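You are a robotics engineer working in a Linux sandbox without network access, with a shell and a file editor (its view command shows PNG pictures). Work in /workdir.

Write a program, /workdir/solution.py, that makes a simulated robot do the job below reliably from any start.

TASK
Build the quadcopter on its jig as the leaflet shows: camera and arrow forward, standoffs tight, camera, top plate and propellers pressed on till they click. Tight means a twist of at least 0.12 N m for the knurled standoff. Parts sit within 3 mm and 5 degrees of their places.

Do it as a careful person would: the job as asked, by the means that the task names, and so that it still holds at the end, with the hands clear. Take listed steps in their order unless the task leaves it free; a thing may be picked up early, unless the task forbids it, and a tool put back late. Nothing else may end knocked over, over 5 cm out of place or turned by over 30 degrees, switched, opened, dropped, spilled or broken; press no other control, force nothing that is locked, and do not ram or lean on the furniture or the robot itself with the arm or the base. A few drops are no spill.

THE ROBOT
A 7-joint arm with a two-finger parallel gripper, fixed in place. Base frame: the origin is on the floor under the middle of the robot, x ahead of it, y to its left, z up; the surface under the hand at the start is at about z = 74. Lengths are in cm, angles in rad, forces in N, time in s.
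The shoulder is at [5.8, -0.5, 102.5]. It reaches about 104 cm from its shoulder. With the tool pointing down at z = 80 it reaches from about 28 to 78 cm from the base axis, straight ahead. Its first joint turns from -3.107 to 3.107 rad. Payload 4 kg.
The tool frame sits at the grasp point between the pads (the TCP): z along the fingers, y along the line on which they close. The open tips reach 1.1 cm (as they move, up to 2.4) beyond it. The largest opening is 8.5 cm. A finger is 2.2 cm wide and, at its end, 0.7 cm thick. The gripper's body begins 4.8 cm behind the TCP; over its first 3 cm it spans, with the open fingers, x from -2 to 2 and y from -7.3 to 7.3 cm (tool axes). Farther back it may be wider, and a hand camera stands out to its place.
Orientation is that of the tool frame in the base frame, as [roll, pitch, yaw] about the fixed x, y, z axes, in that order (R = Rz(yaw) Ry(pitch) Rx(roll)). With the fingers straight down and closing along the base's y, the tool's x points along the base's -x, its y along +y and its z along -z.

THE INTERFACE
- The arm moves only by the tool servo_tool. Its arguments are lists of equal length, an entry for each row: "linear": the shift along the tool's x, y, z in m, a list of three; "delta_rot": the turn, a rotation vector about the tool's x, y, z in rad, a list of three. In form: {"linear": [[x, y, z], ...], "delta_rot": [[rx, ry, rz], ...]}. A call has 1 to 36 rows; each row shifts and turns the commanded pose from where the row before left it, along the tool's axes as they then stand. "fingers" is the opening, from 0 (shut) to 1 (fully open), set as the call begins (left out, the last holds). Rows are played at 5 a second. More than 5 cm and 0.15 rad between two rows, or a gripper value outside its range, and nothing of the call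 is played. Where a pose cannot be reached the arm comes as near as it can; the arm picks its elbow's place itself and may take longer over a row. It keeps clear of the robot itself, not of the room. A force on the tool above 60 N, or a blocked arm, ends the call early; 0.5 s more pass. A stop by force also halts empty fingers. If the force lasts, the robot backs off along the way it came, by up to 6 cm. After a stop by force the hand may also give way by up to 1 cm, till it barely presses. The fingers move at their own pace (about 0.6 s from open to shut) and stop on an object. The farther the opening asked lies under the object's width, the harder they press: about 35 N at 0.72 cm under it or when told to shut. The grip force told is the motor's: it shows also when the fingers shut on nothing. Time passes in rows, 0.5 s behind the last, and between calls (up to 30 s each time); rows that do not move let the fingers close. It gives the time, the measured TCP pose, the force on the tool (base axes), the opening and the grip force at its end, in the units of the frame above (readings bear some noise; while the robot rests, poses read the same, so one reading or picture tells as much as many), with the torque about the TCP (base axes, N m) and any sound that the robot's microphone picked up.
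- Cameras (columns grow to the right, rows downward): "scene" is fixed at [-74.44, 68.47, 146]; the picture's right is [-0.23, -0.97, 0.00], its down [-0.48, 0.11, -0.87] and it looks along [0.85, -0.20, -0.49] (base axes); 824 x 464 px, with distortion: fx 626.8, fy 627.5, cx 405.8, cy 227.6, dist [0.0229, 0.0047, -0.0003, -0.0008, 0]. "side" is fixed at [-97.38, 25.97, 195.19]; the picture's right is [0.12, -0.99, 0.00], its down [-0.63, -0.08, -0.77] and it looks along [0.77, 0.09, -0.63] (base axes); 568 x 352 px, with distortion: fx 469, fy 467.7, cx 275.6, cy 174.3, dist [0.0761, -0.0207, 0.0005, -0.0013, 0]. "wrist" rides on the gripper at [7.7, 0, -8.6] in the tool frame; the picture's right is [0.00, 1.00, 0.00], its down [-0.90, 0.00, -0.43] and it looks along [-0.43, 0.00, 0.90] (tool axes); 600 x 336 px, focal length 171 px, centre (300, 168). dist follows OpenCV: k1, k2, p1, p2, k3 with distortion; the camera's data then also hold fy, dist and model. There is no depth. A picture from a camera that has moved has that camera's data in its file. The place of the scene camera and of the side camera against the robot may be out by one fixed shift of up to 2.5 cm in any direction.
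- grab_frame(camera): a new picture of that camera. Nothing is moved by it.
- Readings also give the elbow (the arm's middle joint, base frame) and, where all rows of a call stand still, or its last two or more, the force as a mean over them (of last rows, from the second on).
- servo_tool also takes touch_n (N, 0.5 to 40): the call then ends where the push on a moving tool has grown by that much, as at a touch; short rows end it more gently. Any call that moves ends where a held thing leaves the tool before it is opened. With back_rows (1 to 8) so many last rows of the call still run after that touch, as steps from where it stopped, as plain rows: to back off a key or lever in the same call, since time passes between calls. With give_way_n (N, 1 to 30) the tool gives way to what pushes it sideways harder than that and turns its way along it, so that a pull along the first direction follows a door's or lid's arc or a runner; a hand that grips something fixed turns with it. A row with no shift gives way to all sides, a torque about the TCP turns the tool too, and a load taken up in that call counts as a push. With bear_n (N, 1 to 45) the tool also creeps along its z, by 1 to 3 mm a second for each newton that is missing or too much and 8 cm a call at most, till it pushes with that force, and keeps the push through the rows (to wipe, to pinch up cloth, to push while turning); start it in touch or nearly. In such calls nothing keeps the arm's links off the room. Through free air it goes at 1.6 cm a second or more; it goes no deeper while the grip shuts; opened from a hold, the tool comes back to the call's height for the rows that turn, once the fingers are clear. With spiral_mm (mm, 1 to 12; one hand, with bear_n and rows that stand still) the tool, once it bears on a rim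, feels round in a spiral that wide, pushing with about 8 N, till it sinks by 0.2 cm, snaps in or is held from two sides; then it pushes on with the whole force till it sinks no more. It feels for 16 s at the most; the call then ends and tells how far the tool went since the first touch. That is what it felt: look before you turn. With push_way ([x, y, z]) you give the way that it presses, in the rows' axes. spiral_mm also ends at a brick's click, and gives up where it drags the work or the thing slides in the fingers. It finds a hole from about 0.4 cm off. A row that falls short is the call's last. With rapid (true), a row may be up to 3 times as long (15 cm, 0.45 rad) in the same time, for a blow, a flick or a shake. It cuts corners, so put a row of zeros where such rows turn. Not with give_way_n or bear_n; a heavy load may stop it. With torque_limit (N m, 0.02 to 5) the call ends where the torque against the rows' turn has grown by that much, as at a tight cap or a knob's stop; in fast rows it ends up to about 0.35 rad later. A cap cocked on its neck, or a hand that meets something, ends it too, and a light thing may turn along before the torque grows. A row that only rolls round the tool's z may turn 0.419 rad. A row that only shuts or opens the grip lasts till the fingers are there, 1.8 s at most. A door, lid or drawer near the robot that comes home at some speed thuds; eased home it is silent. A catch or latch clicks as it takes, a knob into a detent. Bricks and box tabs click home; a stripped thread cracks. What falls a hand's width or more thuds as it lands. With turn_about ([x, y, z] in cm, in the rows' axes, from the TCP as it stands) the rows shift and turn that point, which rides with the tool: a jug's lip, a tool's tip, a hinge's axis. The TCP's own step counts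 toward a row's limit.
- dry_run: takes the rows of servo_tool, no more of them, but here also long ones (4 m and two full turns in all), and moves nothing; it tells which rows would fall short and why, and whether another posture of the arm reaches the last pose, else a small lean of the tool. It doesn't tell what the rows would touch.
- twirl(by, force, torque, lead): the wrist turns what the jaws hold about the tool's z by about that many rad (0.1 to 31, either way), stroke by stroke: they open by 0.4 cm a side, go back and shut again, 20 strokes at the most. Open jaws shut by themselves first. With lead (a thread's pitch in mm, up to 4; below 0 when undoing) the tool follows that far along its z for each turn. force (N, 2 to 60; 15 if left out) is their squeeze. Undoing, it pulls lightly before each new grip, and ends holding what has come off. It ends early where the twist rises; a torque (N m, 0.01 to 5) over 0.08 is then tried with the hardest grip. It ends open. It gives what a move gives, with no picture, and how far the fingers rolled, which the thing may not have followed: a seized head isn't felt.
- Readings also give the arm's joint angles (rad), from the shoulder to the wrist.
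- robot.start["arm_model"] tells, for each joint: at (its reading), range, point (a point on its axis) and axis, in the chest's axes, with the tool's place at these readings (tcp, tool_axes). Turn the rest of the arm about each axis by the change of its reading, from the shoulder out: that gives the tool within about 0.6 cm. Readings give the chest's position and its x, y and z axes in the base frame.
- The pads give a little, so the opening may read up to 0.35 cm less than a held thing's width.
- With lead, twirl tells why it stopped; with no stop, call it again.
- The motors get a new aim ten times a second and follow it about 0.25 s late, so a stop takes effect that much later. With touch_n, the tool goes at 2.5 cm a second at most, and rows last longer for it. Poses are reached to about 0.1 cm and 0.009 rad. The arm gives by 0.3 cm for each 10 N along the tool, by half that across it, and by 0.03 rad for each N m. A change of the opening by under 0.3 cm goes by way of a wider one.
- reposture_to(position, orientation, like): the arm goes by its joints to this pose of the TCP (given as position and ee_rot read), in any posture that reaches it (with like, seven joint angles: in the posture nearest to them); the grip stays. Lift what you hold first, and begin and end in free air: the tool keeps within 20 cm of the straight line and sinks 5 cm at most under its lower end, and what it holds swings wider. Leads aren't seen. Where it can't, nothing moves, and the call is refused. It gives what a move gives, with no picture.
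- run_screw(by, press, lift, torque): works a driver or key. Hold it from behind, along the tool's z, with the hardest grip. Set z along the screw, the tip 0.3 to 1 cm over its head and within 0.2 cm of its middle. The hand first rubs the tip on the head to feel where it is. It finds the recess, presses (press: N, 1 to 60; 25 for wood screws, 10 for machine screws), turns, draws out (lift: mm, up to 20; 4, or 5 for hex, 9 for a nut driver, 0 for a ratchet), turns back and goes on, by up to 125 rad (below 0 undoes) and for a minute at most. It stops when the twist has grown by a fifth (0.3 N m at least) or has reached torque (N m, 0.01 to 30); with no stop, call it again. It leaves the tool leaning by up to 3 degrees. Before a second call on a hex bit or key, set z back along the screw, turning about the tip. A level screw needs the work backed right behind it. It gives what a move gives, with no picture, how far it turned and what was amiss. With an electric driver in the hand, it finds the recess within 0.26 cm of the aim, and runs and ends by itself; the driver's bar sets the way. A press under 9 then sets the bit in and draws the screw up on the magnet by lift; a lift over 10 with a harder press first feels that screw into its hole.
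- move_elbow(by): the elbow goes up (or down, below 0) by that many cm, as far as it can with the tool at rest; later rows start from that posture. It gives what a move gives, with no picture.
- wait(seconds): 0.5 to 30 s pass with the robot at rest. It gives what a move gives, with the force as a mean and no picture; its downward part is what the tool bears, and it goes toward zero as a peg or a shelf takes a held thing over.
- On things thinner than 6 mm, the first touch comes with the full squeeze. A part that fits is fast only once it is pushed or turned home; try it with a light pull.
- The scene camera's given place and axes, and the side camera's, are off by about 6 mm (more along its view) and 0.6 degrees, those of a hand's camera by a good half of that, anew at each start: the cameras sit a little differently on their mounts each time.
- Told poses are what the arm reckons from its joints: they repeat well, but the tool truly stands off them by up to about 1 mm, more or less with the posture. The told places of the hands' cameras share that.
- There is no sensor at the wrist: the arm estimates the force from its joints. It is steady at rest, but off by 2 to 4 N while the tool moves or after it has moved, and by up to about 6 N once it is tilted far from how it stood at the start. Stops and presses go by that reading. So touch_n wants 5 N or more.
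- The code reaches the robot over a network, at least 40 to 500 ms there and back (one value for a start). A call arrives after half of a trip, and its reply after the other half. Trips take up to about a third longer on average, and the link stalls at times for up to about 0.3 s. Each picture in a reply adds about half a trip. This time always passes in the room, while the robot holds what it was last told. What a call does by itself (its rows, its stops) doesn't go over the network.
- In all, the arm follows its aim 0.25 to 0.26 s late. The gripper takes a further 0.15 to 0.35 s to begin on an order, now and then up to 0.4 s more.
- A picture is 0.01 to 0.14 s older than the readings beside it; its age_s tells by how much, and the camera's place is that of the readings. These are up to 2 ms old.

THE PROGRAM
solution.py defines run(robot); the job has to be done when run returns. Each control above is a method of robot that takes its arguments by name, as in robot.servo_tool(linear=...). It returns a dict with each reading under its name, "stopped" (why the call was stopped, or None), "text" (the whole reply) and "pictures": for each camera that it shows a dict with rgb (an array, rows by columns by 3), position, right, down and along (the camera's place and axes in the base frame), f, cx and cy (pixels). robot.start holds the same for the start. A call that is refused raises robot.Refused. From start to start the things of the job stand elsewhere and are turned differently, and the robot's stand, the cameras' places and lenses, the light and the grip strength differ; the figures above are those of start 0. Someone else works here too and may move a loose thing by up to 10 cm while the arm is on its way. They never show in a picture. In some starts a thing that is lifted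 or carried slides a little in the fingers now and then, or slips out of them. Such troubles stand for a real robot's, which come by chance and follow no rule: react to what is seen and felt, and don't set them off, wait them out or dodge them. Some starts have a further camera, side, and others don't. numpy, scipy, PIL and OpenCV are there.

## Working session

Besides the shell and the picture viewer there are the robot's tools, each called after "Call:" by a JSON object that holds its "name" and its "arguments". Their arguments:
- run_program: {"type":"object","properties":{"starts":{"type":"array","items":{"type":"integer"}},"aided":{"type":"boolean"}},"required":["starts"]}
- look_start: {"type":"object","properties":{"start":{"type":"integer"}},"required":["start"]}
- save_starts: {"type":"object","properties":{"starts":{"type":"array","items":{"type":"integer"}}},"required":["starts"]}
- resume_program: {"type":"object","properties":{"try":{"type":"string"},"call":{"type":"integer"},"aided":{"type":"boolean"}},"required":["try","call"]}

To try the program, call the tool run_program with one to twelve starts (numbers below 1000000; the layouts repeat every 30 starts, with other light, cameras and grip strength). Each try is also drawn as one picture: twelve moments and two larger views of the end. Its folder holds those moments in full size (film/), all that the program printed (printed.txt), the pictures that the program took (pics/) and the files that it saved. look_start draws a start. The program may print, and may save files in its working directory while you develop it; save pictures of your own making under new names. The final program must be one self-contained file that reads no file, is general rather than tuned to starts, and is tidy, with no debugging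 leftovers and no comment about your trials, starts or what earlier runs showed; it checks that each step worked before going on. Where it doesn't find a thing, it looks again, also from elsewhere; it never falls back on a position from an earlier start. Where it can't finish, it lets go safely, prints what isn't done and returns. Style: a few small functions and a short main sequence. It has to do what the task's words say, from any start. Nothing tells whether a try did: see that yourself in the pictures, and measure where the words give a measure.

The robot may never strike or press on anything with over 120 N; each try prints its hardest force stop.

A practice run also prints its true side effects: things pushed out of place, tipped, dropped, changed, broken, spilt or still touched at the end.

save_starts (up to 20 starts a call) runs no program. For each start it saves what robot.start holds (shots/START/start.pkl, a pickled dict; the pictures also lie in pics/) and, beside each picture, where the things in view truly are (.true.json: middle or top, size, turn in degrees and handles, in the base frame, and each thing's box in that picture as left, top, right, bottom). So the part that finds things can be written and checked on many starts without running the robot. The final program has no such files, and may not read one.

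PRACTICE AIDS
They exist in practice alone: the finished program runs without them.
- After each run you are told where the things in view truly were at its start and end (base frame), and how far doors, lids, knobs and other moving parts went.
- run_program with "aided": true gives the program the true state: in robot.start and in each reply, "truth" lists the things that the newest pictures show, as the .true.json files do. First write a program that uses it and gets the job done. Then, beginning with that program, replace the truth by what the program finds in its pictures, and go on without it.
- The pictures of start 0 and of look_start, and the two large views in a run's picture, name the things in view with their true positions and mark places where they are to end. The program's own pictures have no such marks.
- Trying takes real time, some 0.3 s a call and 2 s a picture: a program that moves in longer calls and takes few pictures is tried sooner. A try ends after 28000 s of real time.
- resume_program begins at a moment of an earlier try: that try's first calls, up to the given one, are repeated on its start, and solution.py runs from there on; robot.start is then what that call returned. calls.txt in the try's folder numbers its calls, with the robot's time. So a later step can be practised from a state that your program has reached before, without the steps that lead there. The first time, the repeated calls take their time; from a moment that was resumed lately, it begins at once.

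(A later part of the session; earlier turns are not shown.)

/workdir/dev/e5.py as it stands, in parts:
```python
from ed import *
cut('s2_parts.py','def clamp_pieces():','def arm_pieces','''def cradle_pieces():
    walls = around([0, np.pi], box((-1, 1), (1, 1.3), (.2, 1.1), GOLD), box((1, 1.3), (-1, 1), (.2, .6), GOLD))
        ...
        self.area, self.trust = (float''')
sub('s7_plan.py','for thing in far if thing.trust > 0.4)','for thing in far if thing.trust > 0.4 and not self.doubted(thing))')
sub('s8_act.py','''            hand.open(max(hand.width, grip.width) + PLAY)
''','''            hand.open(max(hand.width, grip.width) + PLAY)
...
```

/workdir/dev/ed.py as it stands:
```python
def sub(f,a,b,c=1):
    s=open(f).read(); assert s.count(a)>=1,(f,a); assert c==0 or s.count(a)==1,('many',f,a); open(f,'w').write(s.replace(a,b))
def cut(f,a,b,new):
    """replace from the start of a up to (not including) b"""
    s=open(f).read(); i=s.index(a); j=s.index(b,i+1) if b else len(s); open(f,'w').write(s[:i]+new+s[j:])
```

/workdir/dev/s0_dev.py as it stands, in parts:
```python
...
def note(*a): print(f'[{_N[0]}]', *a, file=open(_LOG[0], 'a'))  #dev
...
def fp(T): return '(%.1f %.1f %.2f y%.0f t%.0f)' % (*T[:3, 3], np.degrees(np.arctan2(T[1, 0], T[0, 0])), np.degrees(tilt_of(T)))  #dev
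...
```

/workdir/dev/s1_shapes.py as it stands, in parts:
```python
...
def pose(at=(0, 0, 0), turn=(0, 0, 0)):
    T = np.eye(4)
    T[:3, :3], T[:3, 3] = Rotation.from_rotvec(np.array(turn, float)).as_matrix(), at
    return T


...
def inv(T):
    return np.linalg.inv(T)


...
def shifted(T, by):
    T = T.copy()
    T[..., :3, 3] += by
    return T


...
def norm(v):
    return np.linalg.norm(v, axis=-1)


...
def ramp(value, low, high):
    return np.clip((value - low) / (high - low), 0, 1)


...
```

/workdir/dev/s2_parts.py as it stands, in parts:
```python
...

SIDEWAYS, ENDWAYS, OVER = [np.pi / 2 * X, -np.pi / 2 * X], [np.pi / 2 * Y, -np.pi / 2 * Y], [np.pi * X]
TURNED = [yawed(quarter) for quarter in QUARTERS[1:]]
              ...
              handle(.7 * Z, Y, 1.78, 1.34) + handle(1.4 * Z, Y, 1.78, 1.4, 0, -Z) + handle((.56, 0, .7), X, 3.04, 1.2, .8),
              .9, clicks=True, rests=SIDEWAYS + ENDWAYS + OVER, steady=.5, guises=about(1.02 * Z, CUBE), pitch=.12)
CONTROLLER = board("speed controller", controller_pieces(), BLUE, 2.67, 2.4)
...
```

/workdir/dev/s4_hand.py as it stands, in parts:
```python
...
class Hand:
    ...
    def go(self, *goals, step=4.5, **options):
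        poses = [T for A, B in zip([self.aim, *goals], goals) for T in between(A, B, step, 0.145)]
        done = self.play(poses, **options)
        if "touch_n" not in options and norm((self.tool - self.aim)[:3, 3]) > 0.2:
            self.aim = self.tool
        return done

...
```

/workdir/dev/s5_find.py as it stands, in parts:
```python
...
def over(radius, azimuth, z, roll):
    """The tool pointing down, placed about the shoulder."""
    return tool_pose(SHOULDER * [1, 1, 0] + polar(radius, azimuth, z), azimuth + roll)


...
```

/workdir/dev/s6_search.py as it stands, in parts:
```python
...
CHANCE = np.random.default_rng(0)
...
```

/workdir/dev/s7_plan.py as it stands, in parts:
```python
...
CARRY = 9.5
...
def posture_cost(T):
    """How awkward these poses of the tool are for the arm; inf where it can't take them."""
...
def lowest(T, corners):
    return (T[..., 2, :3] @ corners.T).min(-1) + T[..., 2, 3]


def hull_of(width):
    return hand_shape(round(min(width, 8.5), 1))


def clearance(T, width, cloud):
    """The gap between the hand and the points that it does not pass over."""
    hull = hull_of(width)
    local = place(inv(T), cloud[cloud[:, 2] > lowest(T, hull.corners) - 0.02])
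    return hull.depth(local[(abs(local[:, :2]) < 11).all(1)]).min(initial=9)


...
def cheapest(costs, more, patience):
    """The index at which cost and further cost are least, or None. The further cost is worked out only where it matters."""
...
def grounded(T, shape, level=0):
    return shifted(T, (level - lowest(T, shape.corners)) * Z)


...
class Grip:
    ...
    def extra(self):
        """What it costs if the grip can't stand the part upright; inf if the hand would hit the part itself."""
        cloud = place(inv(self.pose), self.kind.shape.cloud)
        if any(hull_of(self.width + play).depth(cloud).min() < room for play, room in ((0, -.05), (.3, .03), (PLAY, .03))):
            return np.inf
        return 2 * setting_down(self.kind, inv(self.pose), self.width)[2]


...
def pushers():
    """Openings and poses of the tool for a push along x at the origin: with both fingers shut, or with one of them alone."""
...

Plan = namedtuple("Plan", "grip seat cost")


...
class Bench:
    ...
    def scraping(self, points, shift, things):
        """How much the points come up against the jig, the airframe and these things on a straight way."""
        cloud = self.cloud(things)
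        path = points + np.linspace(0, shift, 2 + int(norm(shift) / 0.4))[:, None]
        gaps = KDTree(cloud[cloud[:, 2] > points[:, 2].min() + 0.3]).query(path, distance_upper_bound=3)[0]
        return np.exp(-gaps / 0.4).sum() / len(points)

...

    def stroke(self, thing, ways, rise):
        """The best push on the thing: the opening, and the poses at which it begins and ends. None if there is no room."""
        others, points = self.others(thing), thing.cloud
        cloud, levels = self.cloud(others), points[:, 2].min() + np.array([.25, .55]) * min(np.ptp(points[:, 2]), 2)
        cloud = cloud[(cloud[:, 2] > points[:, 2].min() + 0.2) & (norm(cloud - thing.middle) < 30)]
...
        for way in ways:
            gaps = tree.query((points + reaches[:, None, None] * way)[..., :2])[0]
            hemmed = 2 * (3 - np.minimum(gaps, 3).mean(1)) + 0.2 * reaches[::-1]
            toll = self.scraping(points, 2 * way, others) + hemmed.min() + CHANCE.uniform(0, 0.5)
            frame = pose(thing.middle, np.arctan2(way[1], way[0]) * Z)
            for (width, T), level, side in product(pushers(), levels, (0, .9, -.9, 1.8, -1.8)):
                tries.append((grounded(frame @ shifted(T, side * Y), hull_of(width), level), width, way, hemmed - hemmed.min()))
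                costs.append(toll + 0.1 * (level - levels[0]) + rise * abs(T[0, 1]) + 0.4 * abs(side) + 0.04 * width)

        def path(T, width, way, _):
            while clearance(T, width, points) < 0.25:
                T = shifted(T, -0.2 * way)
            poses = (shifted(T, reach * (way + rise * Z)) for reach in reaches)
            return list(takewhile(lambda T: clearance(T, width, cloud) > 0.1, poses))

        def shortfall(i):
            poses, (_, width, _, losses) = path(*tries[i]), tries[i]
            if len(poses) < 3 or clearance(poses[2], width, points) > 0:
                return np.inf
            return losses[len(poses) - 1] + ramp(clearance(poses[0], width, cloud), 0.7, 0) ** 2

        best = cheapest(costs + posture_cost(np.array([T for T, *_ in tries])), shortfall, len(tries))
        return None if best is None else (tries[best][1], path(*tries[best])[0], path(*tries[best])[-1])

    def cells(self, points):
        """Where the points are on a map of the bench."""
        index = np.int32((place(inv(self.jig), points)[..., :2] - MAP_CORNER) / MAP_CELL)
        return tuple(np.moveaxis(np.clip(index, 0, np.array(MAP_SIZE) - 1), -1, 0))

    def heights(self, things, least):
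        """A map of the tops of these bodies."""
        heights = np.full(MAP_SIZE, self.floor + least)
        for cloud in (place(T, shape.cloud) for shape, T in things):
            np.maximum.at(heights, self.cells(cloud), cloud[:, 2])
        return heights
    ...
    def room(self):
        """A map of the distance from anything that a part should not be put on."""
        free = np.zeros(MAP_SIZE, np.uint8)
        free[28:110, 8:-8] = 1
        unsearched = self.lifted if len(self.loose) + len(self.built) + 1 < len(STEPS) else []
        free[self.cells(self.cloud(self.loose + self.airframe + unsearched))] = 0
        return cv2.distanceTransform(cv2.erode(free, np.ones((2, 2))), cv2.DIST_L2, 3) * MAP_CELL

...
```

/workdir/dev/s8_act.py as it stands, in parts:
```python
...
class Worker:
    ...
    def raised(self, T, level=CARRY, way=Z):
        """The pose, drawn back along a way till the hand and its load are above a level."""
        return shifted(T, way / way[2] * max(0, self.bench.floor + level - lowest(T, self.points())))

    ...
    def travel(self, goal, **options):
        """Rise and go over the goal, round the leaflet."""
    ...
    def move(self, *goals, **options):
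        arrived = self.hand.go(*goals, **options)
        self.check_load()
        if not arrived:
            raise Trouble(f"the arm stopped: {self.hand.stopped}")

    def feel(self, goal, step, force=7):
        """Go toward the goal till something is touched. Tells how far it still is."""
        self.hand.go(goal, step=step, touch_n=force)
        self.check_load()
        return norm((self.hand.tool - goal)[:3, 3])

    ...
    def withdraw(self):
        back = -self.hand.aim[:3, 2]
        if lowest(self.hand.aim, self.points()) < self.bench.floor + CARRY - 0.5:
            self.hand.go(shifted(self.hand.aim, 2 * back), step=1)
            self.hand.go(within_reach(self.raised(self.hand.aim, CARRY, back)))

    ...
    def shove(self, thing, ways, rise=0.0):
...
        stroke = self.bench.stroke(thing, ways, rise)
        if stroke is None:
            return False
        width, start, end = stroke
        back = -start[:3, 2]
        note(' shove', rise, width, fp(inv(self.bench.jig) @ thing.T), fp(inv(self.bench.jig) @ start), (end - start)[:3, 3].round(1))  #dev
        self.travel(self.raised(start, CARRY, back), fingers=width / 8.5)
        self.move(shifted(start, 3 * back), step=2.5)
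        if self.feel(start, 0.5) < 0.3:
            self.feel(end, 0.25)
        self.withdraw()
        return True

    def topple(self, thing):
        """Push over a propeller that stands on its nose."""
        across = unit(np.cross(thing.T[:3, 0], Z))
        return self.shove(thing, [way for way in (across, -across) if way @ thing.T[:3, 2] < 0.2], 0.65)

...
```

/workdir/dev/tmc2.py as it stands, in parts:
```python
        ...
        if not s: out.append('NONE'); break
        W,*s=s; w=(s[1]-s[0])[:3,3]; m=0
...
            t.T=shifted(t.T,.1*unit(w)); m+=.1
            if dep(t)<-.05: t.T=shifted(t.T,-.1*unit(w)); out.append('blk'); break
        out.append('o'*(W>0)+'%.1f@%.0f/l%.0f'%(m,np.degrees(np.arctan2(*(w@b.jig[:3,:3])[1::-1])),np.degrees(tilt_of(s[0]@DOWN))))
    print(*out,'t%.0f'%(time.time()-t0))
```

```bash
cd /workdir/dev && sed -n '583,598p' ../runs/024_start31/calls.txt | tr '\n' ';'; cat > e.py <<'E'
from ed import *
sub('s2_parts.py','rests=SIDEWAYS + ENDWAYS + OVER','rests=SIDEWAYS + [-np.pi / 2 * Y] + OVER')
sub('s2_parts.py','SIDEWAYS, ENDWAYS, OVER = [np.pi / 2 * X, -np.pi / 2 * X], [np.pi / 2 * Y, -np.pi / 2 * Y], [np.pi * X]','SIDEWAYS, OVER = [np.pi / 2 * X, -np.pi / 2 * X], [np.pi * X]')
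cut('s7_plan.py','    def stroke(self','    def cells(self','''    def stroke(self, thing, ways, rise):
        """The best stroke that pushes the thing from behind or drags it by its top. None if the fingers have no room."""
        others, points = self.others(thing), thing.cloud
        cloud, bottom, top = self.cloud(others), points[:, 2].min(), points[:, 2].max()
        cloud = cloud[(cloud[:, 2] > bottom + 0.2) & (norm(cloud - thing.middle) < 30)]
        contacts = [(False, side * Y, bottom + share * min(top - bottom, 2), 0.1 * share + 0.4 * abs(side))
                    for side, share in product((0, .9, -.9, 1.8, -1.8), (.25, .55))]
        contacts += [(True, np.array([ahead, side, 0]), top - 0.6, 1 + 9 * rise + 0.3 * (ahead + abs(side)))
                     for ahead, side in product((0, .7, 1.4), (0, .9, -.9))]
        reaches, tree, tries, costs = np.arange(8) * 0.4, KDTree(cloud[:, :2]), [], []
        for way in ways:
            gaps = tree.query((points + reaches[:, None, None] * way)[..., :2])[0]
            hemmed = 2 * (3 - np.minimum(gaps, 3).mean(1)) + 0.2 * reaches[::-1]
            toll = self.scraping(points, 2 * way, others) + hemmed.min() + CHANCE.uniform(0, 0.5)
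            frame = pose(thing.middle, np.arctan2(way[1], way[0]) * Z)
            for (width, T), (drags, offset, level, cost) in product(pushers(), contacts):
                start = grounded(frame @ shifted(T, offset), hull_of(width), level)
                tries.append((start, width, drags, way, hemmed - hemmed.min()))
                costs.append(toll + cost + rise * abs(T[0, 1]) + 0.04 * width)

        def path(T, width, drags, way, _):
            while clearance(T, width, points) < 0.25:
                T = shifted(T, 0.1 * Z if drags else -0.2 * way)
            poses = (shifted(T, reach * (way + rise * Z) - 0.45 * drags * Z) for reach in reaches)
            return list(takewhile(lambda T: clearance(T, width, cloud) > 0.1, poses))

        def shortfall(i):
            poses, (_, width, drags, _, losses) = path(*tries[i]), tries[i]
            if len(poses) < 3 or clearance(poses[2], width, points) > 0:
                return np.inf
            if drags and lowest(poses[0], hull_of(width).corners) < top - 0.65:
                return np.inf
            return losses[len(poses) - 1] + ramp(clearance(poses[0], width, cloud), 0.7, 0) ** 2

        best = cheapest(costs + posture_cost(np.array([T for T, *_ in tries])), shortfall, len(tries))
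        if best is not None:
            poses = path(*tries[best])
            return Stroke(poses[0], poses[-1], *tries[best][1:3])

''')
sub('s7_plan.py','Plan = namedtuple("Plan", "grip seat cost")','Plan = namedtuple("Plan", "grip seat cost")\nStroke = namedtuple("Stroke", "start end width drags")')
cut('s8_act.py','        width, start, end = stroke','    def topple','''        start, end, width, drags = stroke
        hand, back = self.hand, -start[:3, 2]
        note(' shove', rise, width, drags, fp(inv(self.bench.jig) @ thing.T), fp(inv(self.bench.jig) @ start), ((end - start)[:3, 3] @ self.bench.jig[:3, :3]).round(1))  #dev
        above = shifted(start, 0.8 * drags * Z)
        self.travel(self.raised(above, CARRY, back), fingers=width / 8.5)
        self.move(shifted(above, 3 * back), step=2.5)
        if self.feel(above, 0.5) < 0.3:
            if drags:
                self.feel(shifted(start, -0.2 * Z), 0.12, 6)
                note('  on top', hand.force.round(0), (hand.tool - start)[:3, 3].round(2))  #dev
                hand.go(shifted(hand.aim, (end - start)[:3, 3]), step=0.4, bear_n=5, push_way=(-hand.aim[2, :3]).tolist())
                note('  dragged', hand.force.round(0), (hand.tool - end)[:3, 3].round(2), extra(hand))  #dev
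            else:
                self.feel(end, 0.25)
        self.withdraw()
        return True

''')
sub('s8_act.py','"""Push a part with the fingertips; a rising stroke tips it over. Tells whether there was room for that."""','"""Move a part with the fingertips; a rising stroke tips it over. Tells whether there was room for that."""')
sub('tmc2.py',"W,*s=s; w=(s[1]-s[0])[:3,3]; m=0","W=s.width; w=(s[1]-s[0])[:3,3]; m=0")
sub('tmc2.py',"while clearance(s[1],W,t.cloud)<0 or (m<norm(w)-.5):","while (m<norm(w)*.6 if s.drags else clearance(s[1],W,t.cloud)<0 or (m<norm(w)-.5)):")
sub('tmc2.py',"out.append('o'*(W>0)+","out.append('D'*s.drags+'o'*(W>0)+")
E
python3 e.py
export OMP_NUM_THREADS=1; (timeout 500 python3 -u tmc2.py standoff 14 1 > /tmp/m1.txt 2>&1 &) ; timeout 500 python3 -u tmc2.py standoff 14 2 | cat; sleep 30; cat /tmp/m1.txt
```

```text
583 1670.1 s grab_frame;584 1672.9 s servo_tool;585 1673.9 s servo_tool;586 1675.9 s servo_tool;587 1678.3 s servo_tool;588 1679.3 s servo_tool;589 1681.7 s servo_tool;590 1682.7 s servo_tool;591 1685.1 s servo_tool;592 1686.1 s servo_tool;593 1688.9 s servo_tool;594 1690.7 s servo_tool;595 1693.2 s servo_tool;596 1694.6 s servo_tool;597 1695.7 s servo_tool;598 1696.0 s grab_frame;(9.3 -0.6 2.22 y128 t180) GRIP t6
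(-6.6 8.5 1.37 y42 t84) D1.7@68/l0 GRIP t12
(8.8 7.4 1.37 y-177 t84) D1.7@-45/l0 GRIP t11
(5.8 -2.0 1.37 y-123 t84) D1.7@0/l0 GRIP t12
(8.1 6.5 1.37 y2 t84) o1.2@-67/l57 GRIP t27
(1.1 -4.6 2.22 y77 t0) GRIP t9
(7.0 -8.4 1.37 y-173 t84) o1.2@-112/l57 D1.7@-157/l0 GRIP t39
(-5.6 3.1 2.22 y19 t180) GRIP t21
(-5.1 -5.3 1.37 y30 t84) o2.5@135/l57 GRIP t14
(9.9 -7.6 1.37 y-99 t84) 2.3@113/l23 GRIP t23
(4.7 -5.8 1.37 y108 t84) D1.7@-135/l0 GRIP t12
(-7.1 -4.3 1.37 y64 t84) GRIP t4
(-1.8 -5.1 1.37 y111 t84) GRIP t5
(-4.6 -3.9 1.37 y24 t84) o1.7@135/l57 GRIP t19
(-3.7 6.3 2.22 y-144 t180) GRIP t23
(-5.3 7.5 2.22 y-122 t180) GRIP t17
(-7.7 7.0 1.37 y-58 t84) o1.9@-135/l57 GRIP t24
(-6.8 6.7 1.37 y-44 t84) GRIP t2
(-6.3 3.1 1.37 y113 t84) GRIP t6
(8.1 2.9 1.37 y173 t84) GRIP t7
(6.0 6.4 1.37 y30 t84) GRIP t2
(5.9 0.6 1.37 y118 t84) GRIP t3
(-5.2 7.7 1.37 y41 t84) D1.7@45/l0 GRIP t12
(-3.0 5.7 2.22 y-107 t0) GRIP t10
```

```bash
cd /workdir/dev && ls && wc -l s*.py && cat mk.sh && cat x_res.py && mkdir -p bak25 && cp s[0-9]_*.py bak25/
```

```text
ba.py
bak14
bak17
bak21
bak22
bak24
callno.py
dims.pkl
dims.py
drops.py
e.py
e1.py
e2.py
e3.py
e4.py
e5.py
ed.py
ev.py
he22.npy
lib.py
mk.sh
pm.py
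s0_dev.py
s1_shapes.py
s2_parts.py
s3_sight.py
s4_hand.py
s5_find.py
s6_search.py
s7_plan.py
s8_act.py
s9_main.py
sm.py
t.py
t1.py
tcase.py
tdet.py
tex.py
tfake.py
th.py
th2.py
tmc.py
tmc2.py
tplan.py
tsv.py
tv.py
tv2.py
u.py
x2.py
x_base.py
x_drop.py
x_drop2.py
x_gym.py
x_handles.py
x_post.py
x_probe.py
x_reach.py
x_res.py
x_unf.py
    42 s0_dev.py
   181 s1_shapes.py
   238 s2_parts.py
   246 s3_sight.py
   119 s4_hand.py
   101 s5_find.py
   230 s6_search.py
   383 s7_plan.py
   454 s8_act.py
    98 s9_main.py
    13 sm.py
  2105 total
#!/bin/bash
# mk.sh [extra.py] : dev build ; mk.sh final : strip dev lines
cd /workdir/dev
if [ "$1" = final ]; then cat s[1-9]_*.py | grep -v '#dev$' > ../solution.py; else cat s1_*.py s0_dev.py s[2-9]_*.py $1 > ../solution.py; fi
python3 -c "import ast;ast.parse(open('../solution.py').read())" && wc -l ../solution.py
def resumed(robot, path):
    p, tool, w, m, tr, st = _pk.load(open(path, 'rb'))
    KS = {k.name: k for k, _ in STEPS}
    th = lambda L: [Thing(KS[n], T, t) for n, T, t in L]
    hand = Hand.__new__(Hand); hand.robot, hand.clicks = robot, 0
    hand.read(robot.start); hand.aim = hand.tool
    s0 = _pk.load(open('/workdir/shots/0/start.pkl', 'rb')); hand.model, hand.chest = s0['arm_model'], pose(s0['chest position'])
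    hand.mount = Mount(np.eye(4)); vars(hand.mount).update(m)
    b = Bench(st['jig'], st['leaflet']); b.loose, b.built = th(st['loose']), th(st['built'])
    wk = Worker(hand, b); wk.load = (th(st['load']) or [None])[0]; wk.grip_width = st['width']
    _N[0] = int(path[-7:-4]) - 1
    return wk
def tr(name):
    return [(u['centre'], u['yaw'], u.get('tilt')) for u in _TRUTH if name in u['name']]
```

```bash
cd /workdir/dev && cat s8_act.py s9_main.py
```

```text
# ---------------------------------------------------------------- handling parts

PROBES = [polar(reach, angle) for reach, count in ((0.17, 3), (0.32, 5))
          for k in range(count) for angle in (k * np.pi / count, k * np.pi / count + np.pi)]


class Trouble(Exception):
    """A step went otherwise than planned."""


class Worker:
    """The hand at the bench. `load` is the part in the fingers, posed in the tool's frame."""

    def __init__(self, hand, bench):
        self.hand, self.bench, self.load, self.grip_width = hand, bench, None, 0
        _W[:] = [self]  #dev

    # -------- moving

    def points(self):
        """Points all over the hand and its load, in the tool's frame."""
        hulls = [hull_of(width) for width in (self.hand.width, 1.5)]
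        load = [place(self.load.T, self.load.shape.cloud)] if self.load else []
        return np.vstack([*(hull.corners for hull in hulls), hulls[0].cloud, *load])

    def raised(self, T, level=CARRY, way=Z):
        """The pose, drawn back along a way till the hand and its load are above a level."""
        return shifted(T, way / way[2] * max(0, self.bench.floor + level - lowest(T, self.points())))

    def clears_leaflet(self, T):
        points = np.vstack([self.points(), hull_of(8.5).cloud])
        return LEAFLET_ROOM.depth(place(inv(self.bench.leaflet) @ T, points)).min() > 0.5

    def forward(self, T):
        """The pose, brought toward the robot till it is level with the jig."""
        return shifted(T, self.bench.jig[:3, 0] * max(0, -place(inv(self.bench.jig), T[:3, 3])[0]))

    def route(self, *stops):
        """Poses over the stops, clear of all that stands on the bench. A load is kept low."""
        path = [stops[0], *(T for A, B in zip(stops, stops[1:]) for T in between(A, B, 4.2, 0.135))]
        ceiling, points = np.maximum(self.bench.ceiling(), 0 if self.load else self.bench.floor + CARRY), self.points()
        needed = []
        for T in path:
            swept = place(within_reach(T), points)
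            needed.append(T[2, 3] + max(0, (ceiling[self.bench.cells(swept)] - swept[:, 2]).max()))
        return [within_reach(shifted(T, (max(needed[max(k - 1, 0):k + 2]) - T[2, 3]) * Z)) for k, T in enumerate(path)]

    def travel(self, goal, **options):
        """Rise and go over the goal, round the leaflet."""
        for _ in range(2):
            A = self.hand.aim
            for via in ([], [self.forward(A)], [self.forward(goal)], [self.forward(A), self.forward(goal)]):
                path = self.route(A, *via, goal)
                if all(map(self.clears_leaflet, path[1:-1])):
                    break
            forced_drop(self, path)  #dev
            arrived = self.hand.go(*path, step=4.9, **options)
            self.check_load()
            if arrived:
                return
            note('travel short', extra(self.hand), self.hand.joints.round(2))  #dev
            self.straighten()
        raise Trouble("the arm does not get there")

    def straighten(self):
        """Rise, and bring the elbow up and the wrist back from its stops."""
        hand = self.hand
        hand.go(self.raised(hand.aim, CARRY + 3))
        hand.play([hand.aim @ yawed(share * hand.joints[6]) for share in np.linspace(0, 0.15, 5)])
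        hand.go(within_reach(self.raised(self.forward(hand.aim), 18)))
        hand.unfold(bearing(hand.aim))
        note(' straight', hand.joints.round(2))  #dev
        self.check_load()

    def move(self, *goals, **options):
        arrived = self.hand.go(*goals, **options)
        self.check_load()
        if not arrived:
            raise Trouble(f"the arm stopped: {self.hand.stopped}")

    def feel(self, goal, step, force=7):
        """Go toward the goal till something is touched. Tells how far it still is."""
        self.hand.go(goal, step=step, touch_n=force)
        self.check_load()
        return norm((self.hand.tool - goal)[:3, 3])

    @property
    def slipped(self):
        return "left the tool" in (self.hand.stopped or "") or self.hand.width < 0.5 * self.grip_width

    def check_load(self):
        if self.load and self.slipped:
            raise Trouble("the part slipped out")

    # -------- looking

    def look(self):
        return self.hand.look((BENCH, self.bench.jig))

    def viewpoint(self, T, point):
        """The pose, shifted till the leaflet neither touches the hand nor hides the point."""
        leaflet = self.bench.leaflet
        side = place(inv(leaflet), point)[1]
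        way = leaflet[:3, 1] * np.sign(side) if abs(side) > 22 else leaflet[:3, 0]
        for shift in range(40):
            goal = within_reach(shifted(T, shift * way))
            sight = place(inv(leaflet), np.linspace(place(goal, LENS), point, 12)[:-2])
            if self.clears_leaflet(goal) and (shift > 10 or LEAFLET_ROOM.depth(sight).min() > 1):
                return goal
        return within_reach(self.forward(T))

    def views_of(self, point, level=CARRY, offsets=((0, 5.5), (10, 0), (0, -5.5))):
        """Pictures of a point from some places above it."""
        if self.hand.twisted:
            self.straighten()
        away = (point - SHOULDER) * [1, 1, 0]
        roll = np.clip(wrap(lean_and_heading(self.hand.aim)[1] - bearing(self.hand.aim)), -1.6, 1.6)
        lean = np.interp(norm(away), (22, 32, 62, 90), (-.25, 0, 0, .7)) * np.cross(unit(away), Z)
        T = tool_pose(point, np.arctan2(away[1], away[0]) + roll, lean)
        views = []
        for x, y in offsets:
            self.travel(self.viewpoint(self.raised(T @ pose((-x, y, 0)), level, -T[:3, 2]), point), fingers=1)
            views.append(self.look())
        return views

    def look_round(self, point):
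        fresh = self.bench.update(self.views_of(point, 16, ((-6, 8), (10, 0), (-6, -8))), point, 18)
        note('look round', place(inv(self.bench.jig), point).round(0), [(t.kind.name[:6], round(float(t.trust), 2)) for t in fresh])  #dev

    def survey(self):
        self.travel(over(45, bearing(self.hand.aim), self.bench.floor + 21, 1.57), fingers=1)
        self.bench.update(survey(self.hand, self.bench.jig))
        report(self.bench)  #dev

    def examine(self, thing):
        """The part as close views show it, or None if it isn't there."""
        bench, views = self.bench, self.views_of(thing.middle)
        fresh = bench.update(views, thing.middle, 9)
        found = min((t for t in fresh if t.kind is thing.kind), key=lambda t: norm(t.middle - thing.middle), default=thing)
        needed = 0.3 if found in fresh else 0.55 if all(t.distance(thing.middle) > 0.3 for t in fresh) else np.inf
        found.views, bench.loose = views, bench.others(found)
        found.trust = self.refit(found) if needed < 1 else 0
        if found.trust > needed:
            bench.loose.append(found)
            return found
        note(' not found', thing.kind.name, fp(inv(self.bench.jig) @ thing.T), needed, off_truth(thing))  #dev
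        bench.doubts.append(Thing(thing.kind, thing.T))
        self.look_round(thing.middle)

    def refit(self, thing, bonus=0.0):
        """Fit the part to its views, lying level if they allow it. Gives the support."""
        others, shape, floor = self.bench.bodies(thing), thing.shape, self.bench.floor
        T, share = identify(thing, thing.views, others, floor, bonus)
        if thing.kind is STANDOFF and abs(T[2, 2]) < 0.7:
            T = T @ yawed(np.arctan2(-T[2, 0], T[2, 1]))
        if thing.kind in (CONTROLLER, FLIGHT) and T[2, 2] * (-1 if looks_plain(T, thing.views) else 1) < -0.7:
            T = T @ about(0.385 * Z, OVER)[0]
        turn = swing(T[:3, :3] @ thing.kind.rest_of(T)[2, :3], Z)
        level = nudged(T, np.r_[0, 0, 0, turn], place(T, shape.middle))
        level, its_share = fit(shape, level, thing.views, others, (3, 2, 2), (.5, .5, .5, 1e-4, 1e-4, .2))
        if its_share > share - 0.03:
            T, share = level, max(share, its_share)
        thing.T = grounded(T, shape, floor) if lowest(T, shape.corners) < floor + 0.25 else T
        note(' fit', thing.kind.name, fp(inv(self.bench.jig) @ thing.T), 'sup %.2f' % share, off_truth(thing))  #dev
        return share

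    def refit_load(self):
        """See how the part sits in the fingers. If it is not where it was, it is looked for where it can have slid to."""
        view, load, others = self.look(), self.load, self.bench.bodies()
        tool, pads = view.tool, reach_of_tips(self.grip_width) * Z - Z

        def attempt(x=0, z=0, swivel=0, spin=0, slack=(.2, .1, .2, .04, .15, .06)):
            start = nudged(load.T, np.r_[x, 0, z, swivel * Y], pads) @ yawed(spin)
            T, share = fit(load.shape, tool @ start, [view], others, (4, 3, 2, 2), slack, axes=tool[:3, :3])
            off = gap(inv(tool) @ T, load.T, place(inv(load.T), pads))
            return share - 0.15 * norm(off[:3]) - 0.25 * norm(off[3:]), share, inv(tool) @ T

        firm, loose = attempt(slack=(.06, .06, .06, .02, .04, .04)), attempt()
        best = loose if loose[1] > firm[1] + 0.06 else firm
        if best[0] < (0.3 if load.kind is STANDOFF else 0.55):
            slides = [*product((-.4, 0, .4), (0, .4, .8), (-.5, -.25, 0, .25, .5)), *product([0], [0], [0], (-.27, -.13, .13, .27))]
            other = max((attempt(*slide) for slide in slides), key=lambda a: a[0])
            note('  wide %.2f %.2f' % (best[0], other[0]))  #dev
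            best = other if other[0] > best[0] + 0.12 else best
        note(' held', fm(gap(best[2], load.T, load.shape.middle)), 'sup %.2f w %.2f' % (best[1], self.hand.width), off_truth(Thing(load.kind, tool @ best[2])))  #dev
        if best[1] < 0.25:
            raise Trouble("the part is not seen in the fingers")
        load.T = best[2]

    # -------- taking and putting down

    def approach(self, thing, grip):
        """Bring the fingers over the part and look at it once more. Gives the pose of the tool on it."""
        goal = thing.T @ grip.pose
        back, top = -goal[:3, 2], thing.cloud[:, 2].max() - self.bench.floor
        self.travel(self.raised(goal, CARRY, back), fingers=min(1, (grip.width + PLAY) / 8.5))
        self.move(self.raised(shifted(goal, 3 * back), top + 0.5, back), step=2.5)
        view, before = self.look(), thing.T
        edges = Edges(thing.shape, before, view, self.bench.bodies(thing), 3)
        note(' hover col %.2f sup %.2f n %d' % (evidence(thing.shape, thing.T[None], [view])[1][0], support([edges], thing.T), len(edges.points)))  #dev
        if support([edges], before) < max(0.2, 0.32 - evidence(thing.shape, before[None], [view])[1][0]):
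            raise Trouble("the part has moved")
        thing.views.append(view)
        self.refit(thing, 0.05)
        thing.views = []
        if norm(turn_of(thing.T @ inv(before))) > 0.7:
            raise Trouble("the part lies otherwise")
        return thing.T @ grip.pose

    def grasp(self, thing, grip):
        hand, goal = self.hand, self.approach(thing, grip)
        back = -goal[:3, 2]
        self.bench.failures.append(goal)
        self.move(shifted(goal, back * ((hand.aim - goal)[:3, 3] @ back)))
        if self.feel(shifted(goal, 0.4 * back), 0.5, 8) > 0.3 or self.feel(goal, 0.2, 9) > 0.3:
            raise Trouble("the fingers met something")
        hand.open(0, 3)
        note(' shut', '%.2f of %.2f' % (hand.width, grip.width), hand.force.round(0))  #dev
        if not -0.35 < hand.width - grip.width < 0.35:
            hand.open(max(hand.width, grip.width) + PLAY)
            self.bench.doubts.append(Thing(thing.kind, thing.T))
            raise Trouble("the grip has the wrong width")
        self.bench.loose.remove(thing)
        self.load, self.grip_width = Thing(thing.kind, inv(hand.tool) @ thing.T), grip.width

    def lift(self):
        if self.load.kind in (BOTTOM, CLAMP, TOP):
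            self.bench.lifted.append(Thing(self.load.kind, self.hand.tool @ self.load.T))
        shifts = self.bench.way_out(place(self.hand.tool, self.points()))
        if shifts: note(' way out', np.round(shifts, 1).tolist())  #dev
        blocked = any(self.feel(shifted(self.hand.aim, shift), 0.3) > 0.5 for shift in shifts)
        if blocked or self.feel(shifted(self.hand.aim, 1.5 * Z), 0.5, 20) > 0.5:
            self.let_go()
            raise Trouble("the part is caught")
        self.travel(self.hand.aim)
        self.refit_load()
        self.bench.failures.pop()

    def let_go(self):
        """Open the fingers a little and draw them back. Gives the part as it was left."""
        thing, self.load = Thing(self.load.kind, self.hand.tool @ self.load.T, 0.6), None
        hand, width = self.hand, self.grip_width + PLAY
        if hand.width < self.grip_width + 0.5:
            hand.open(width, 2, max(0, self.bench.floor - lowest(hand.aim, hull_of(width).corners)))
        self.withdraw()
        return thing

    def withdraw(self):
        back = -self.hand.aim[:3, 2]
        if lowest(self.hand.aim, self.points()) < self.bench.floor + CARRY - 0.5:
            self.hand.go(shifted(self.hand.aim, 2 * back), step=1)
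            self.hand.go(within_reach(self.raised(self.hand.aim, CARRY, back)))

    def put_aside(self, look=True):
        """Stand the held part on a free spot."""
        bench = self.bench
        spot = bench.free_spot(self.load, self.grip_width, self.hand.aim[:3, 3])
        bench.bad_spots.append(spot[:3, 3])
        self.travel(spot @ inv(self.load.T))
        if look:
            self.refit_load()
        goal = self.raised(spot @ inv(self.load.T), 0)
        spare = lowest(goal, hull_of(self.grip_width).corners) - bench.floor
        self.move(shifted(goal, 2.5 * Z), step=2.5)
        if self.feel(shifted(goal, 0.4 * Z), 0.5) > 0.6:
            raise Trouble("the spot is taken")
        self.feel(shifted(goal, -np.clip(spare, 0.1, 0.6) * Z), 0.12, 6)
        note(' aside', fp(inv(self.bench.jig) @ spot), fm(gap(self.hand.tool @ self.load.T, spot, np.zeros(3))), self.hand.force.round(0))  #dev
        bench.bad_spots.pop()
        bench.loose.append(self.let_go())

    def shove(self, thing, ways, rise=0.0):
        """Move a part with the fingertips; a rising stroke tips it over. Tells whether there was room for that."""
        stroke = self.bench.stroke(thing, ways, rise)
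        if stroke is None:
            return False
        start, end, width, drags = stroke
        hand, back = self.hand, -start[:3, 2]
        note(' shove', rise, width, drags, fp(inv(self.bench.jig) @ thing.T), fp(inv(self.bench.jig) @ start), ((end - start)[:3, 3] @ self.bench.jig[:3, :3]).round(1))  #dev
        above = shifted(start, 0.8 * drags * Z)
        self.travel(self.raised(above, CARRY, back), fingers=width / 8.5)
        self.move(shifted(above, 3 * back), step=2.5)
        if self.feel(above, 0.5) < 0.3:
            if drags:
                self.feel(shifted(start, -0.2 * Z), 0.12, 6)
                note('  on top', hand.force.round(0), (hand.tool - start)[:3, 3].round(2))  #dev
                hand.go(shifted(hand.aim, (end - start)[:3, 3]), step=0.4, bear_n=5, push_way=(-hand.aim[2, :3]).tolist())
                note('  dragged', hand.force.round(0), (hand.tool - end)[:3, 3].round(2), extra(hand))  #dev
            else:
                self.feel(end, 0.25)
        self.withdraw()
        return True

    def topple(self, thing):
        """Push over a propeller that stands on its nose."""
        across = unit(np.cross(thing.T[:3, 0], Z))
        return self.shove(thing, [way for way in (across, -across) if way @ thing.T[:3, 2] < 0.2], 0.65)

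    def recover(self):
        """Get the hand free and empty, and see what lies under it."""
        for _ in range(3):
            with suppress(Trouble):
                if self.load and not self.slipped:
                    return self.put_aside(look=False)
        if self.load and not self.slipped:
            self.hand.go(shifted(self.hand.aim, (self.bench.floor - lowest(self.hand.aim, self.points())) * Z), step=0.5, touch_n=7)
        point = place(self.hand.tool @ self.load.T, self.load.shape.middle) if self.load else self.hand.tool[:3, 3].copy()
        point[2] = self.bench.floor + 1
        self.bench.mishaps.append(point)
        if self.load:
            self.let_go()
        self.withdraw()
        with suppress(Trouble):
            self.look_round(point)

    # -------- fitting

    def height(self, seat):
        return (self.hand.tool @ self.load.T)[2, 3] - seat[2, 3]

    def bear(self, force, rows, **options):
        """Push down with a force, then ease off."""
        hand = self.hand
        hand.play([hand.aim] * rows, bear_n=force, push_way=(-hand.aim[2, :3]).tolist(), **options)
        hand.aim = shifted(hand.tool, -0.03 * max(hand.force[2], 0) * Z)
        note(' bear', force, options, hand.force.round(0), extra(hand))  #dev
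        self.check_load()
        hand.play([shifted(hand.aim, 0.03 * max(hand.force[2] - 4, 0) * Z)])

    def probe(self, seat):
        """While the part stands on a stud's tip, lift it and try beside that. Rubbing would drag the loose frame along."""
        goal, entry = seat @ inv(self.load.T), self.load.kind.entry
        for offset in PROBES:
            if self.height(seat) <= self.load.kind.stop:
                break
            beside = goal @ pose(offset)
            self.move(shifted(self.hand.aim, (entry + 0.5 - self.height(seat)) * Z), shifted(beside, (entry + 0.5) * Z))
            self.feel(shifted(beside, -0.15 * Z), 0.25)
            note(' probe', fm(gap(self.hand.tool @ self.load.T, seat, np.zeros(3))))  #dev
        if 1 < self.height(seat) <= self.load.kind.stop:
            self.feel(shifted(self.hand.aim, -self.height(seat) * Z), 0.25)
            note(' again', fm(gap(self.hand.tool @ self.load.T, seat, np.zeros(3))))  #dev

    def spiral(self, seat):
        """Rub the part round on its rim, for as long as it sinks."""
        for _ in range(3):
            before = self.height(seat)
            if before > self.load.kind.stop:
                self.bear(20 if self.load.kind.clicks else 10, 3, spiral_mm=3)
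                note(' after', fm(gap(self.hand.tool @ self.load.T, seat, np.zeros(3))))  #dev
            if self.height(seat) > before - 0.2:
                break

    def lower(self, seat):
        """Let the held part down, feeling for its place if it stands up. Tells whether it got there."""
        goal, kind = seat @ inv(self.load.T), self.load.kind
        self.feel(shifted(goal, self.height(seat) * Z), 0.25)
        self.feel(shifted(goal, -0.15 * Z), 0.25)
        note(' down', fm(gap(self.hand.tool @ self.load.T, seat, np.zeros(3))), self.hand.force.round(0), extra(self.hand))  #dev
        self.probe(seat) if kind.on_studs else self.spiral(seat)
        return self.height(seat) <= kind.stop

    def thread(self, seat):
        """Bring the held part down over its studs, pins or socket."""
        kind = self.load.kind
        self.travel(shifted(seat, (kind.entry + 0.8) * Z) @ inv(self.load.T))
        for _ in range(3):
            self.move(shifted(seat, (kind.entry + 0.8) * Z) @ inv(self.load.T), step=2.5)
            self.refit_load()
            goal = seat @ inv(self.load.T)
            if tilt_of(goal @ DOWN) > 0.55 or clearance(goal, self.grip_width, self.bench.cloud([])) < -0.25:
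                raise Trouble("the part has shifted in the fingers")
            self.move(shifted(goal, (kind.entry + 0.4) * Z))
            if self.lower(seat):
                return
        raise Trouble("the part does not go on")

    def click(self, seat, clicks):
        """Press till a click has been heard. Without one, the part has to stand a light pull."""
        for force in (15, 25, 35):
            if self.hand.clicks == clicks:
                self.bear(force, 8)
                note(' pressed', fm(gap(self.hand.tool @ self.load.T, seat, np.zeros(3))))  #dev
        if self.hand.clicks == clicks and self.feel(shifted(self.hand.aim, 0.9 * Z), 0.1) < 0.2:
            raise Trouble("the part does not click")

    def centre(self, seat):
        """Take up the play of the arm that the held propeller is on. Gives the propeller's pose."""
        here, jig = (self.hand.tool @ self.load.T)[:3, 3], self.bench.jig
        off = (min((place(jig, polar(14, a)) for a in DIAGONALS), key=lambda p: norm(p - here)) - here) * [1, 1, 0]
        if norm(off) > 0.15:
            self.feel(shifted(self.hand.aim, off), 0.06)
            note(' centre', (off * 10).round(1), self.hand.force.round(0), extra(self.hand))  #dev
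        return shifted(seat, (self.hand.tool @ self.load.T - seat)[:3, 3] * [1, 1, 0])

    def tighten(self, seat):
        """Screw the standoff down, with the hand on its axis."""
        hand = self.hand
        if norm((hand.tool - seat)[:2, 3]) > 0.15 or tilt_of(hand.tool @ DOWN) > 0.04 or self.height(seat) > 0.8:
            note(' recentre', (hand.tool - seat)[:2, 3].round(2), round(tilt_of(hand.tool @ DOWN), 2))  #dev
            load, self.load = self.load, None
            hand.open(self.grip_width + PLAY, 2)
            self.move(tool_pose(place(seat, 4.7 * Z), lean_and_heading(hand.aim)[1]), step=0.5)
            self.load = Thing(STANDOFF, inv(hand.tool) @ shifted(seat, 0.4 * Z))
        for _ in range(5):
            hand.read(hand.robot.twirl(by=21, force=15, torque=0.2, lead=0.8))
            hand.aim = hand.tool
            note(' twirl', fm(gap(self.hand.tool @ self.load.T, seat, np.zeros(3)))[:16], extra(hand))  #dev
            if "rose to the torque" in hand.text:
                return
        self.let_go()
        raise Trouble("the standoff does not get tight")

    def confirm(self, thing):
        """Check that a part sits on its seat, the right way round."""
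        views, others = [self.look()], self.bench.bodies()
        for _ in range(2):
            T, share = fit(thing.shape, thing.T, views, others, (5, 3, 2), (.3, .3, .3, .1, .1, .1))
            off = gap(T, thing.T, thing.shape.middle)
            rival = max((fit(thing.shape, T @ guise, views, others, (3, 2))[1] for guise in thing.kind.guises), default=0)
            note(' end', fm(off), 'sup %.2f rival %.2f col %.2f' % (share, rival, evidence(thing.shape, thing.T[None], views)[1][0]), off_truth(thing))  #dev
            askew = norm(off[3:5 if thing.kind is STANDOFF else 6]) > max(0.08, 0.25 / thing.shape.radius)
            if share > max(0.35, rival - 0.06) and norm(off[:3]) < 0.28 and not askew:
                return self.bench.built.append(thing)
            views = views + self.views_of(thing.middle) if len(views) == 1 else views
        self.bench.loose.append(Thing(thing.kind, T, share))
        raise Trouble("the part is not on its seat")

    def install(self, thing, plan):
        """Take the part to its seat, unless it is there already, and make it fast."""
        self.grasp(thing, plan.grip)
        clicks, seat = self.hand.clicks, plan.seat
        if not (sits_over(thing, seat) and self.lower(seat)):
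            self.lift()
            self.thread(seat)
        if thing.kind.clicks:
            self.click(seat, clicks)
        if thing.kind in PROPELLERS:
            seat = self.centre(seat)
        if thing.kind is STANDOFF:
            self.tighten(seat)
        self.let_go()
        self.confirm(Thing(thing.kind, seat))

    def find_seat(self, seat, carriers):
        """Move a seat to where the part that carries it is: the airframe has some play."""
        carrier = min((t for t in self.bench.built if t.kind in carriers), key=lambda t: norm(t.middle - seat.middle))
        views = self.views_of(seat.middle)
        T, share = fit(carrier.shape, carrier.T, views, self.bench.bodies(carrier), (4, 3, 2), (.05, .05, .05, 1e-4, 1e-4, .05))
        note(' seat', fm(gap(T, carrier.T, place(inv(carrier.T), seat.middle))), 'sup %.2f' % share)  #dev
        if share > 0.4:
            seat.T, carrier.T = shifted(seat.T, (T @ inv(carrier.T) @ seat.T - seat.T)[:3, 3] * [1, 1, 0]), T


# ---------------------------------------------------------------- the job

def survey(hand, jig):
    """Pictures of the whole bench from two arcs."""
    ahead, views = bearing(jig @ DOWN), []
    for radius, z, roll, sweep in ((52, 21, 1.57, np.linspace(1.1, -1.1, 9)), (60, 25, 0, np.linspace(-1, 1, 6))):
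        for azimuth in ahead + sweep:
            start = bearing(hand.aim)
            hand.go(*(over(radius, a, jig[2, 3] + z, roll) for a in np.linspace(start, azimuth, 2 + int(abs(azimuth - start) / 0.4))[1:]))
            views.append(hand.look((BENCH, jig)))
    return views


def search(worker, kind):
    """The handiest loose part of the kind. If none is known, the bench is searched from above and then from close by."""
    bench = worker.bench
    places = 2 * bench.mishaps[-1:] + [thing.middle for thing in bench.lifted] + [None]
    places += list(place(bench.jig, [(x, y, 1) for y in (25, 50, 0, -25, -50) for x in (10, -12)]))
    for point in places:
        if any(thing.kind is kind and not bench.doubted(thing) for thing in bench.loose):
            break
        worker.survey() if point is None else worker.look_round(point)
    return min((thing for thing in bench.loose if thing.kind is kind), default=None,
               key=lambda t: 200 * bench.doubted(t) + 50 * len(bench.lying_on(t)) + norm(t.middle - bench.jig[:3, 3]))


def advance(worker, thing, seat=None, urge=0):
    """One move toward fitting a part: move what hinders it, stand it where it can be taken straight, or fit it."""
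    bench = worker.bench
    for _ in range(4):
        thing = worker.examine(thing)
        if thing is None or (thing.kind in PROPELLERS and tilt_of(thing.T) > 2 and worker.topple(thing)):
            return
        first = bench.first_to_move(thing)
        if first is thing or first is None:
            break
        note(' first', first.kind.name)  #dev
        thing, seat = first, None
    if first is None or not thing.views:
        if thing.trust > 0.55 and lowest(thing.T, thing.shape.corners) < bench.floor + 2:
            if worker.shove(thing, [polar(1, angle) for angle in AROUND]):
                return
        bench.doubts.append(Thing(thing.kind, thing.T))
        raise Trouble("no way to take the part")
    plan = bench.plan(thing)
    if seat:
        direct = bench.plan(thing, seat.T @ thing.kind.turns)
        plan = direct if direct.cost < plan.cost + 1.5 + urge else plan
    note(' plan', 'aside' if plan.seat is None else 'direct', 'at %.1f %.1f %.1f' % tuple(plan.grip.pose[:3, 3]), 'w %.1f lean %.0f cost %.2f' % (plan.grip.width, np.degrees(plan.grip.lean), plan.cost))  #dev
    if plan.seat is None:
        worker.grasp(thing, plan.grip)
        worker.lift()
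        worker.put_aside()
    else:
        worker.install(thing, plan)


def fit_part(worker, seat):
    """Tells whether the part got onto its seat."""
    bench, count = worker.bench, len(worker.bench.built)
    note('==', seat.kind.name, 't %.0f cpu %.0f' % (worker.hand.time, _tm.process_time()))  #dev
    for tries in range(20):
        try:
            if seat.kind in (CAMERA, *PROPELLERS) and tries % 4 == 0:
                worker.find_seat(seat, [CLAMP] if seat.kind is CAMERA else ARMS)
            thing = search(worker, seat.kind)
            if thing is None:
                return False
            hindering = [other for other in bench.in_the_way(seat) if other is not thing]
            advance(worker, hindering[0]) if hindering else advance(worker, thing, seat, 0.5 * tries)
        except Trouble as trouble:
            note('!!', trouble, extra(worker.hand))  #dev
            worker.recover()
        if len(bench.built) > count:
            return True
    return False


def run(robot):
    cv2.setNumThreads(1)
    hand = Hand(robot)
    jig, views = locate_jig(hand)
    if jig is None:
        return print("Nothing is built: the jig was not found.")
    views = views[1:] + survey(hand, jig)
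    worker = Worker(hand, Bench(jig, find_leaflet(jig, views)))
    worker.bench.update(views)
    del views
    report(worker.bench)  #dev
    for number, seat in enumerate(worker.bench.airframe):
        if not fit_part(worker, seat):
            print("Not fitted:", ", ".join(kind.name for kind, _ in STEPS[number:]))
            break
    with suppress(Trouble):
        worker.travel(over(40, bearing(jig @ DOWN), jig[2, 3] + 25, 0), fingers=1)
    finish(worker)  #dev
```

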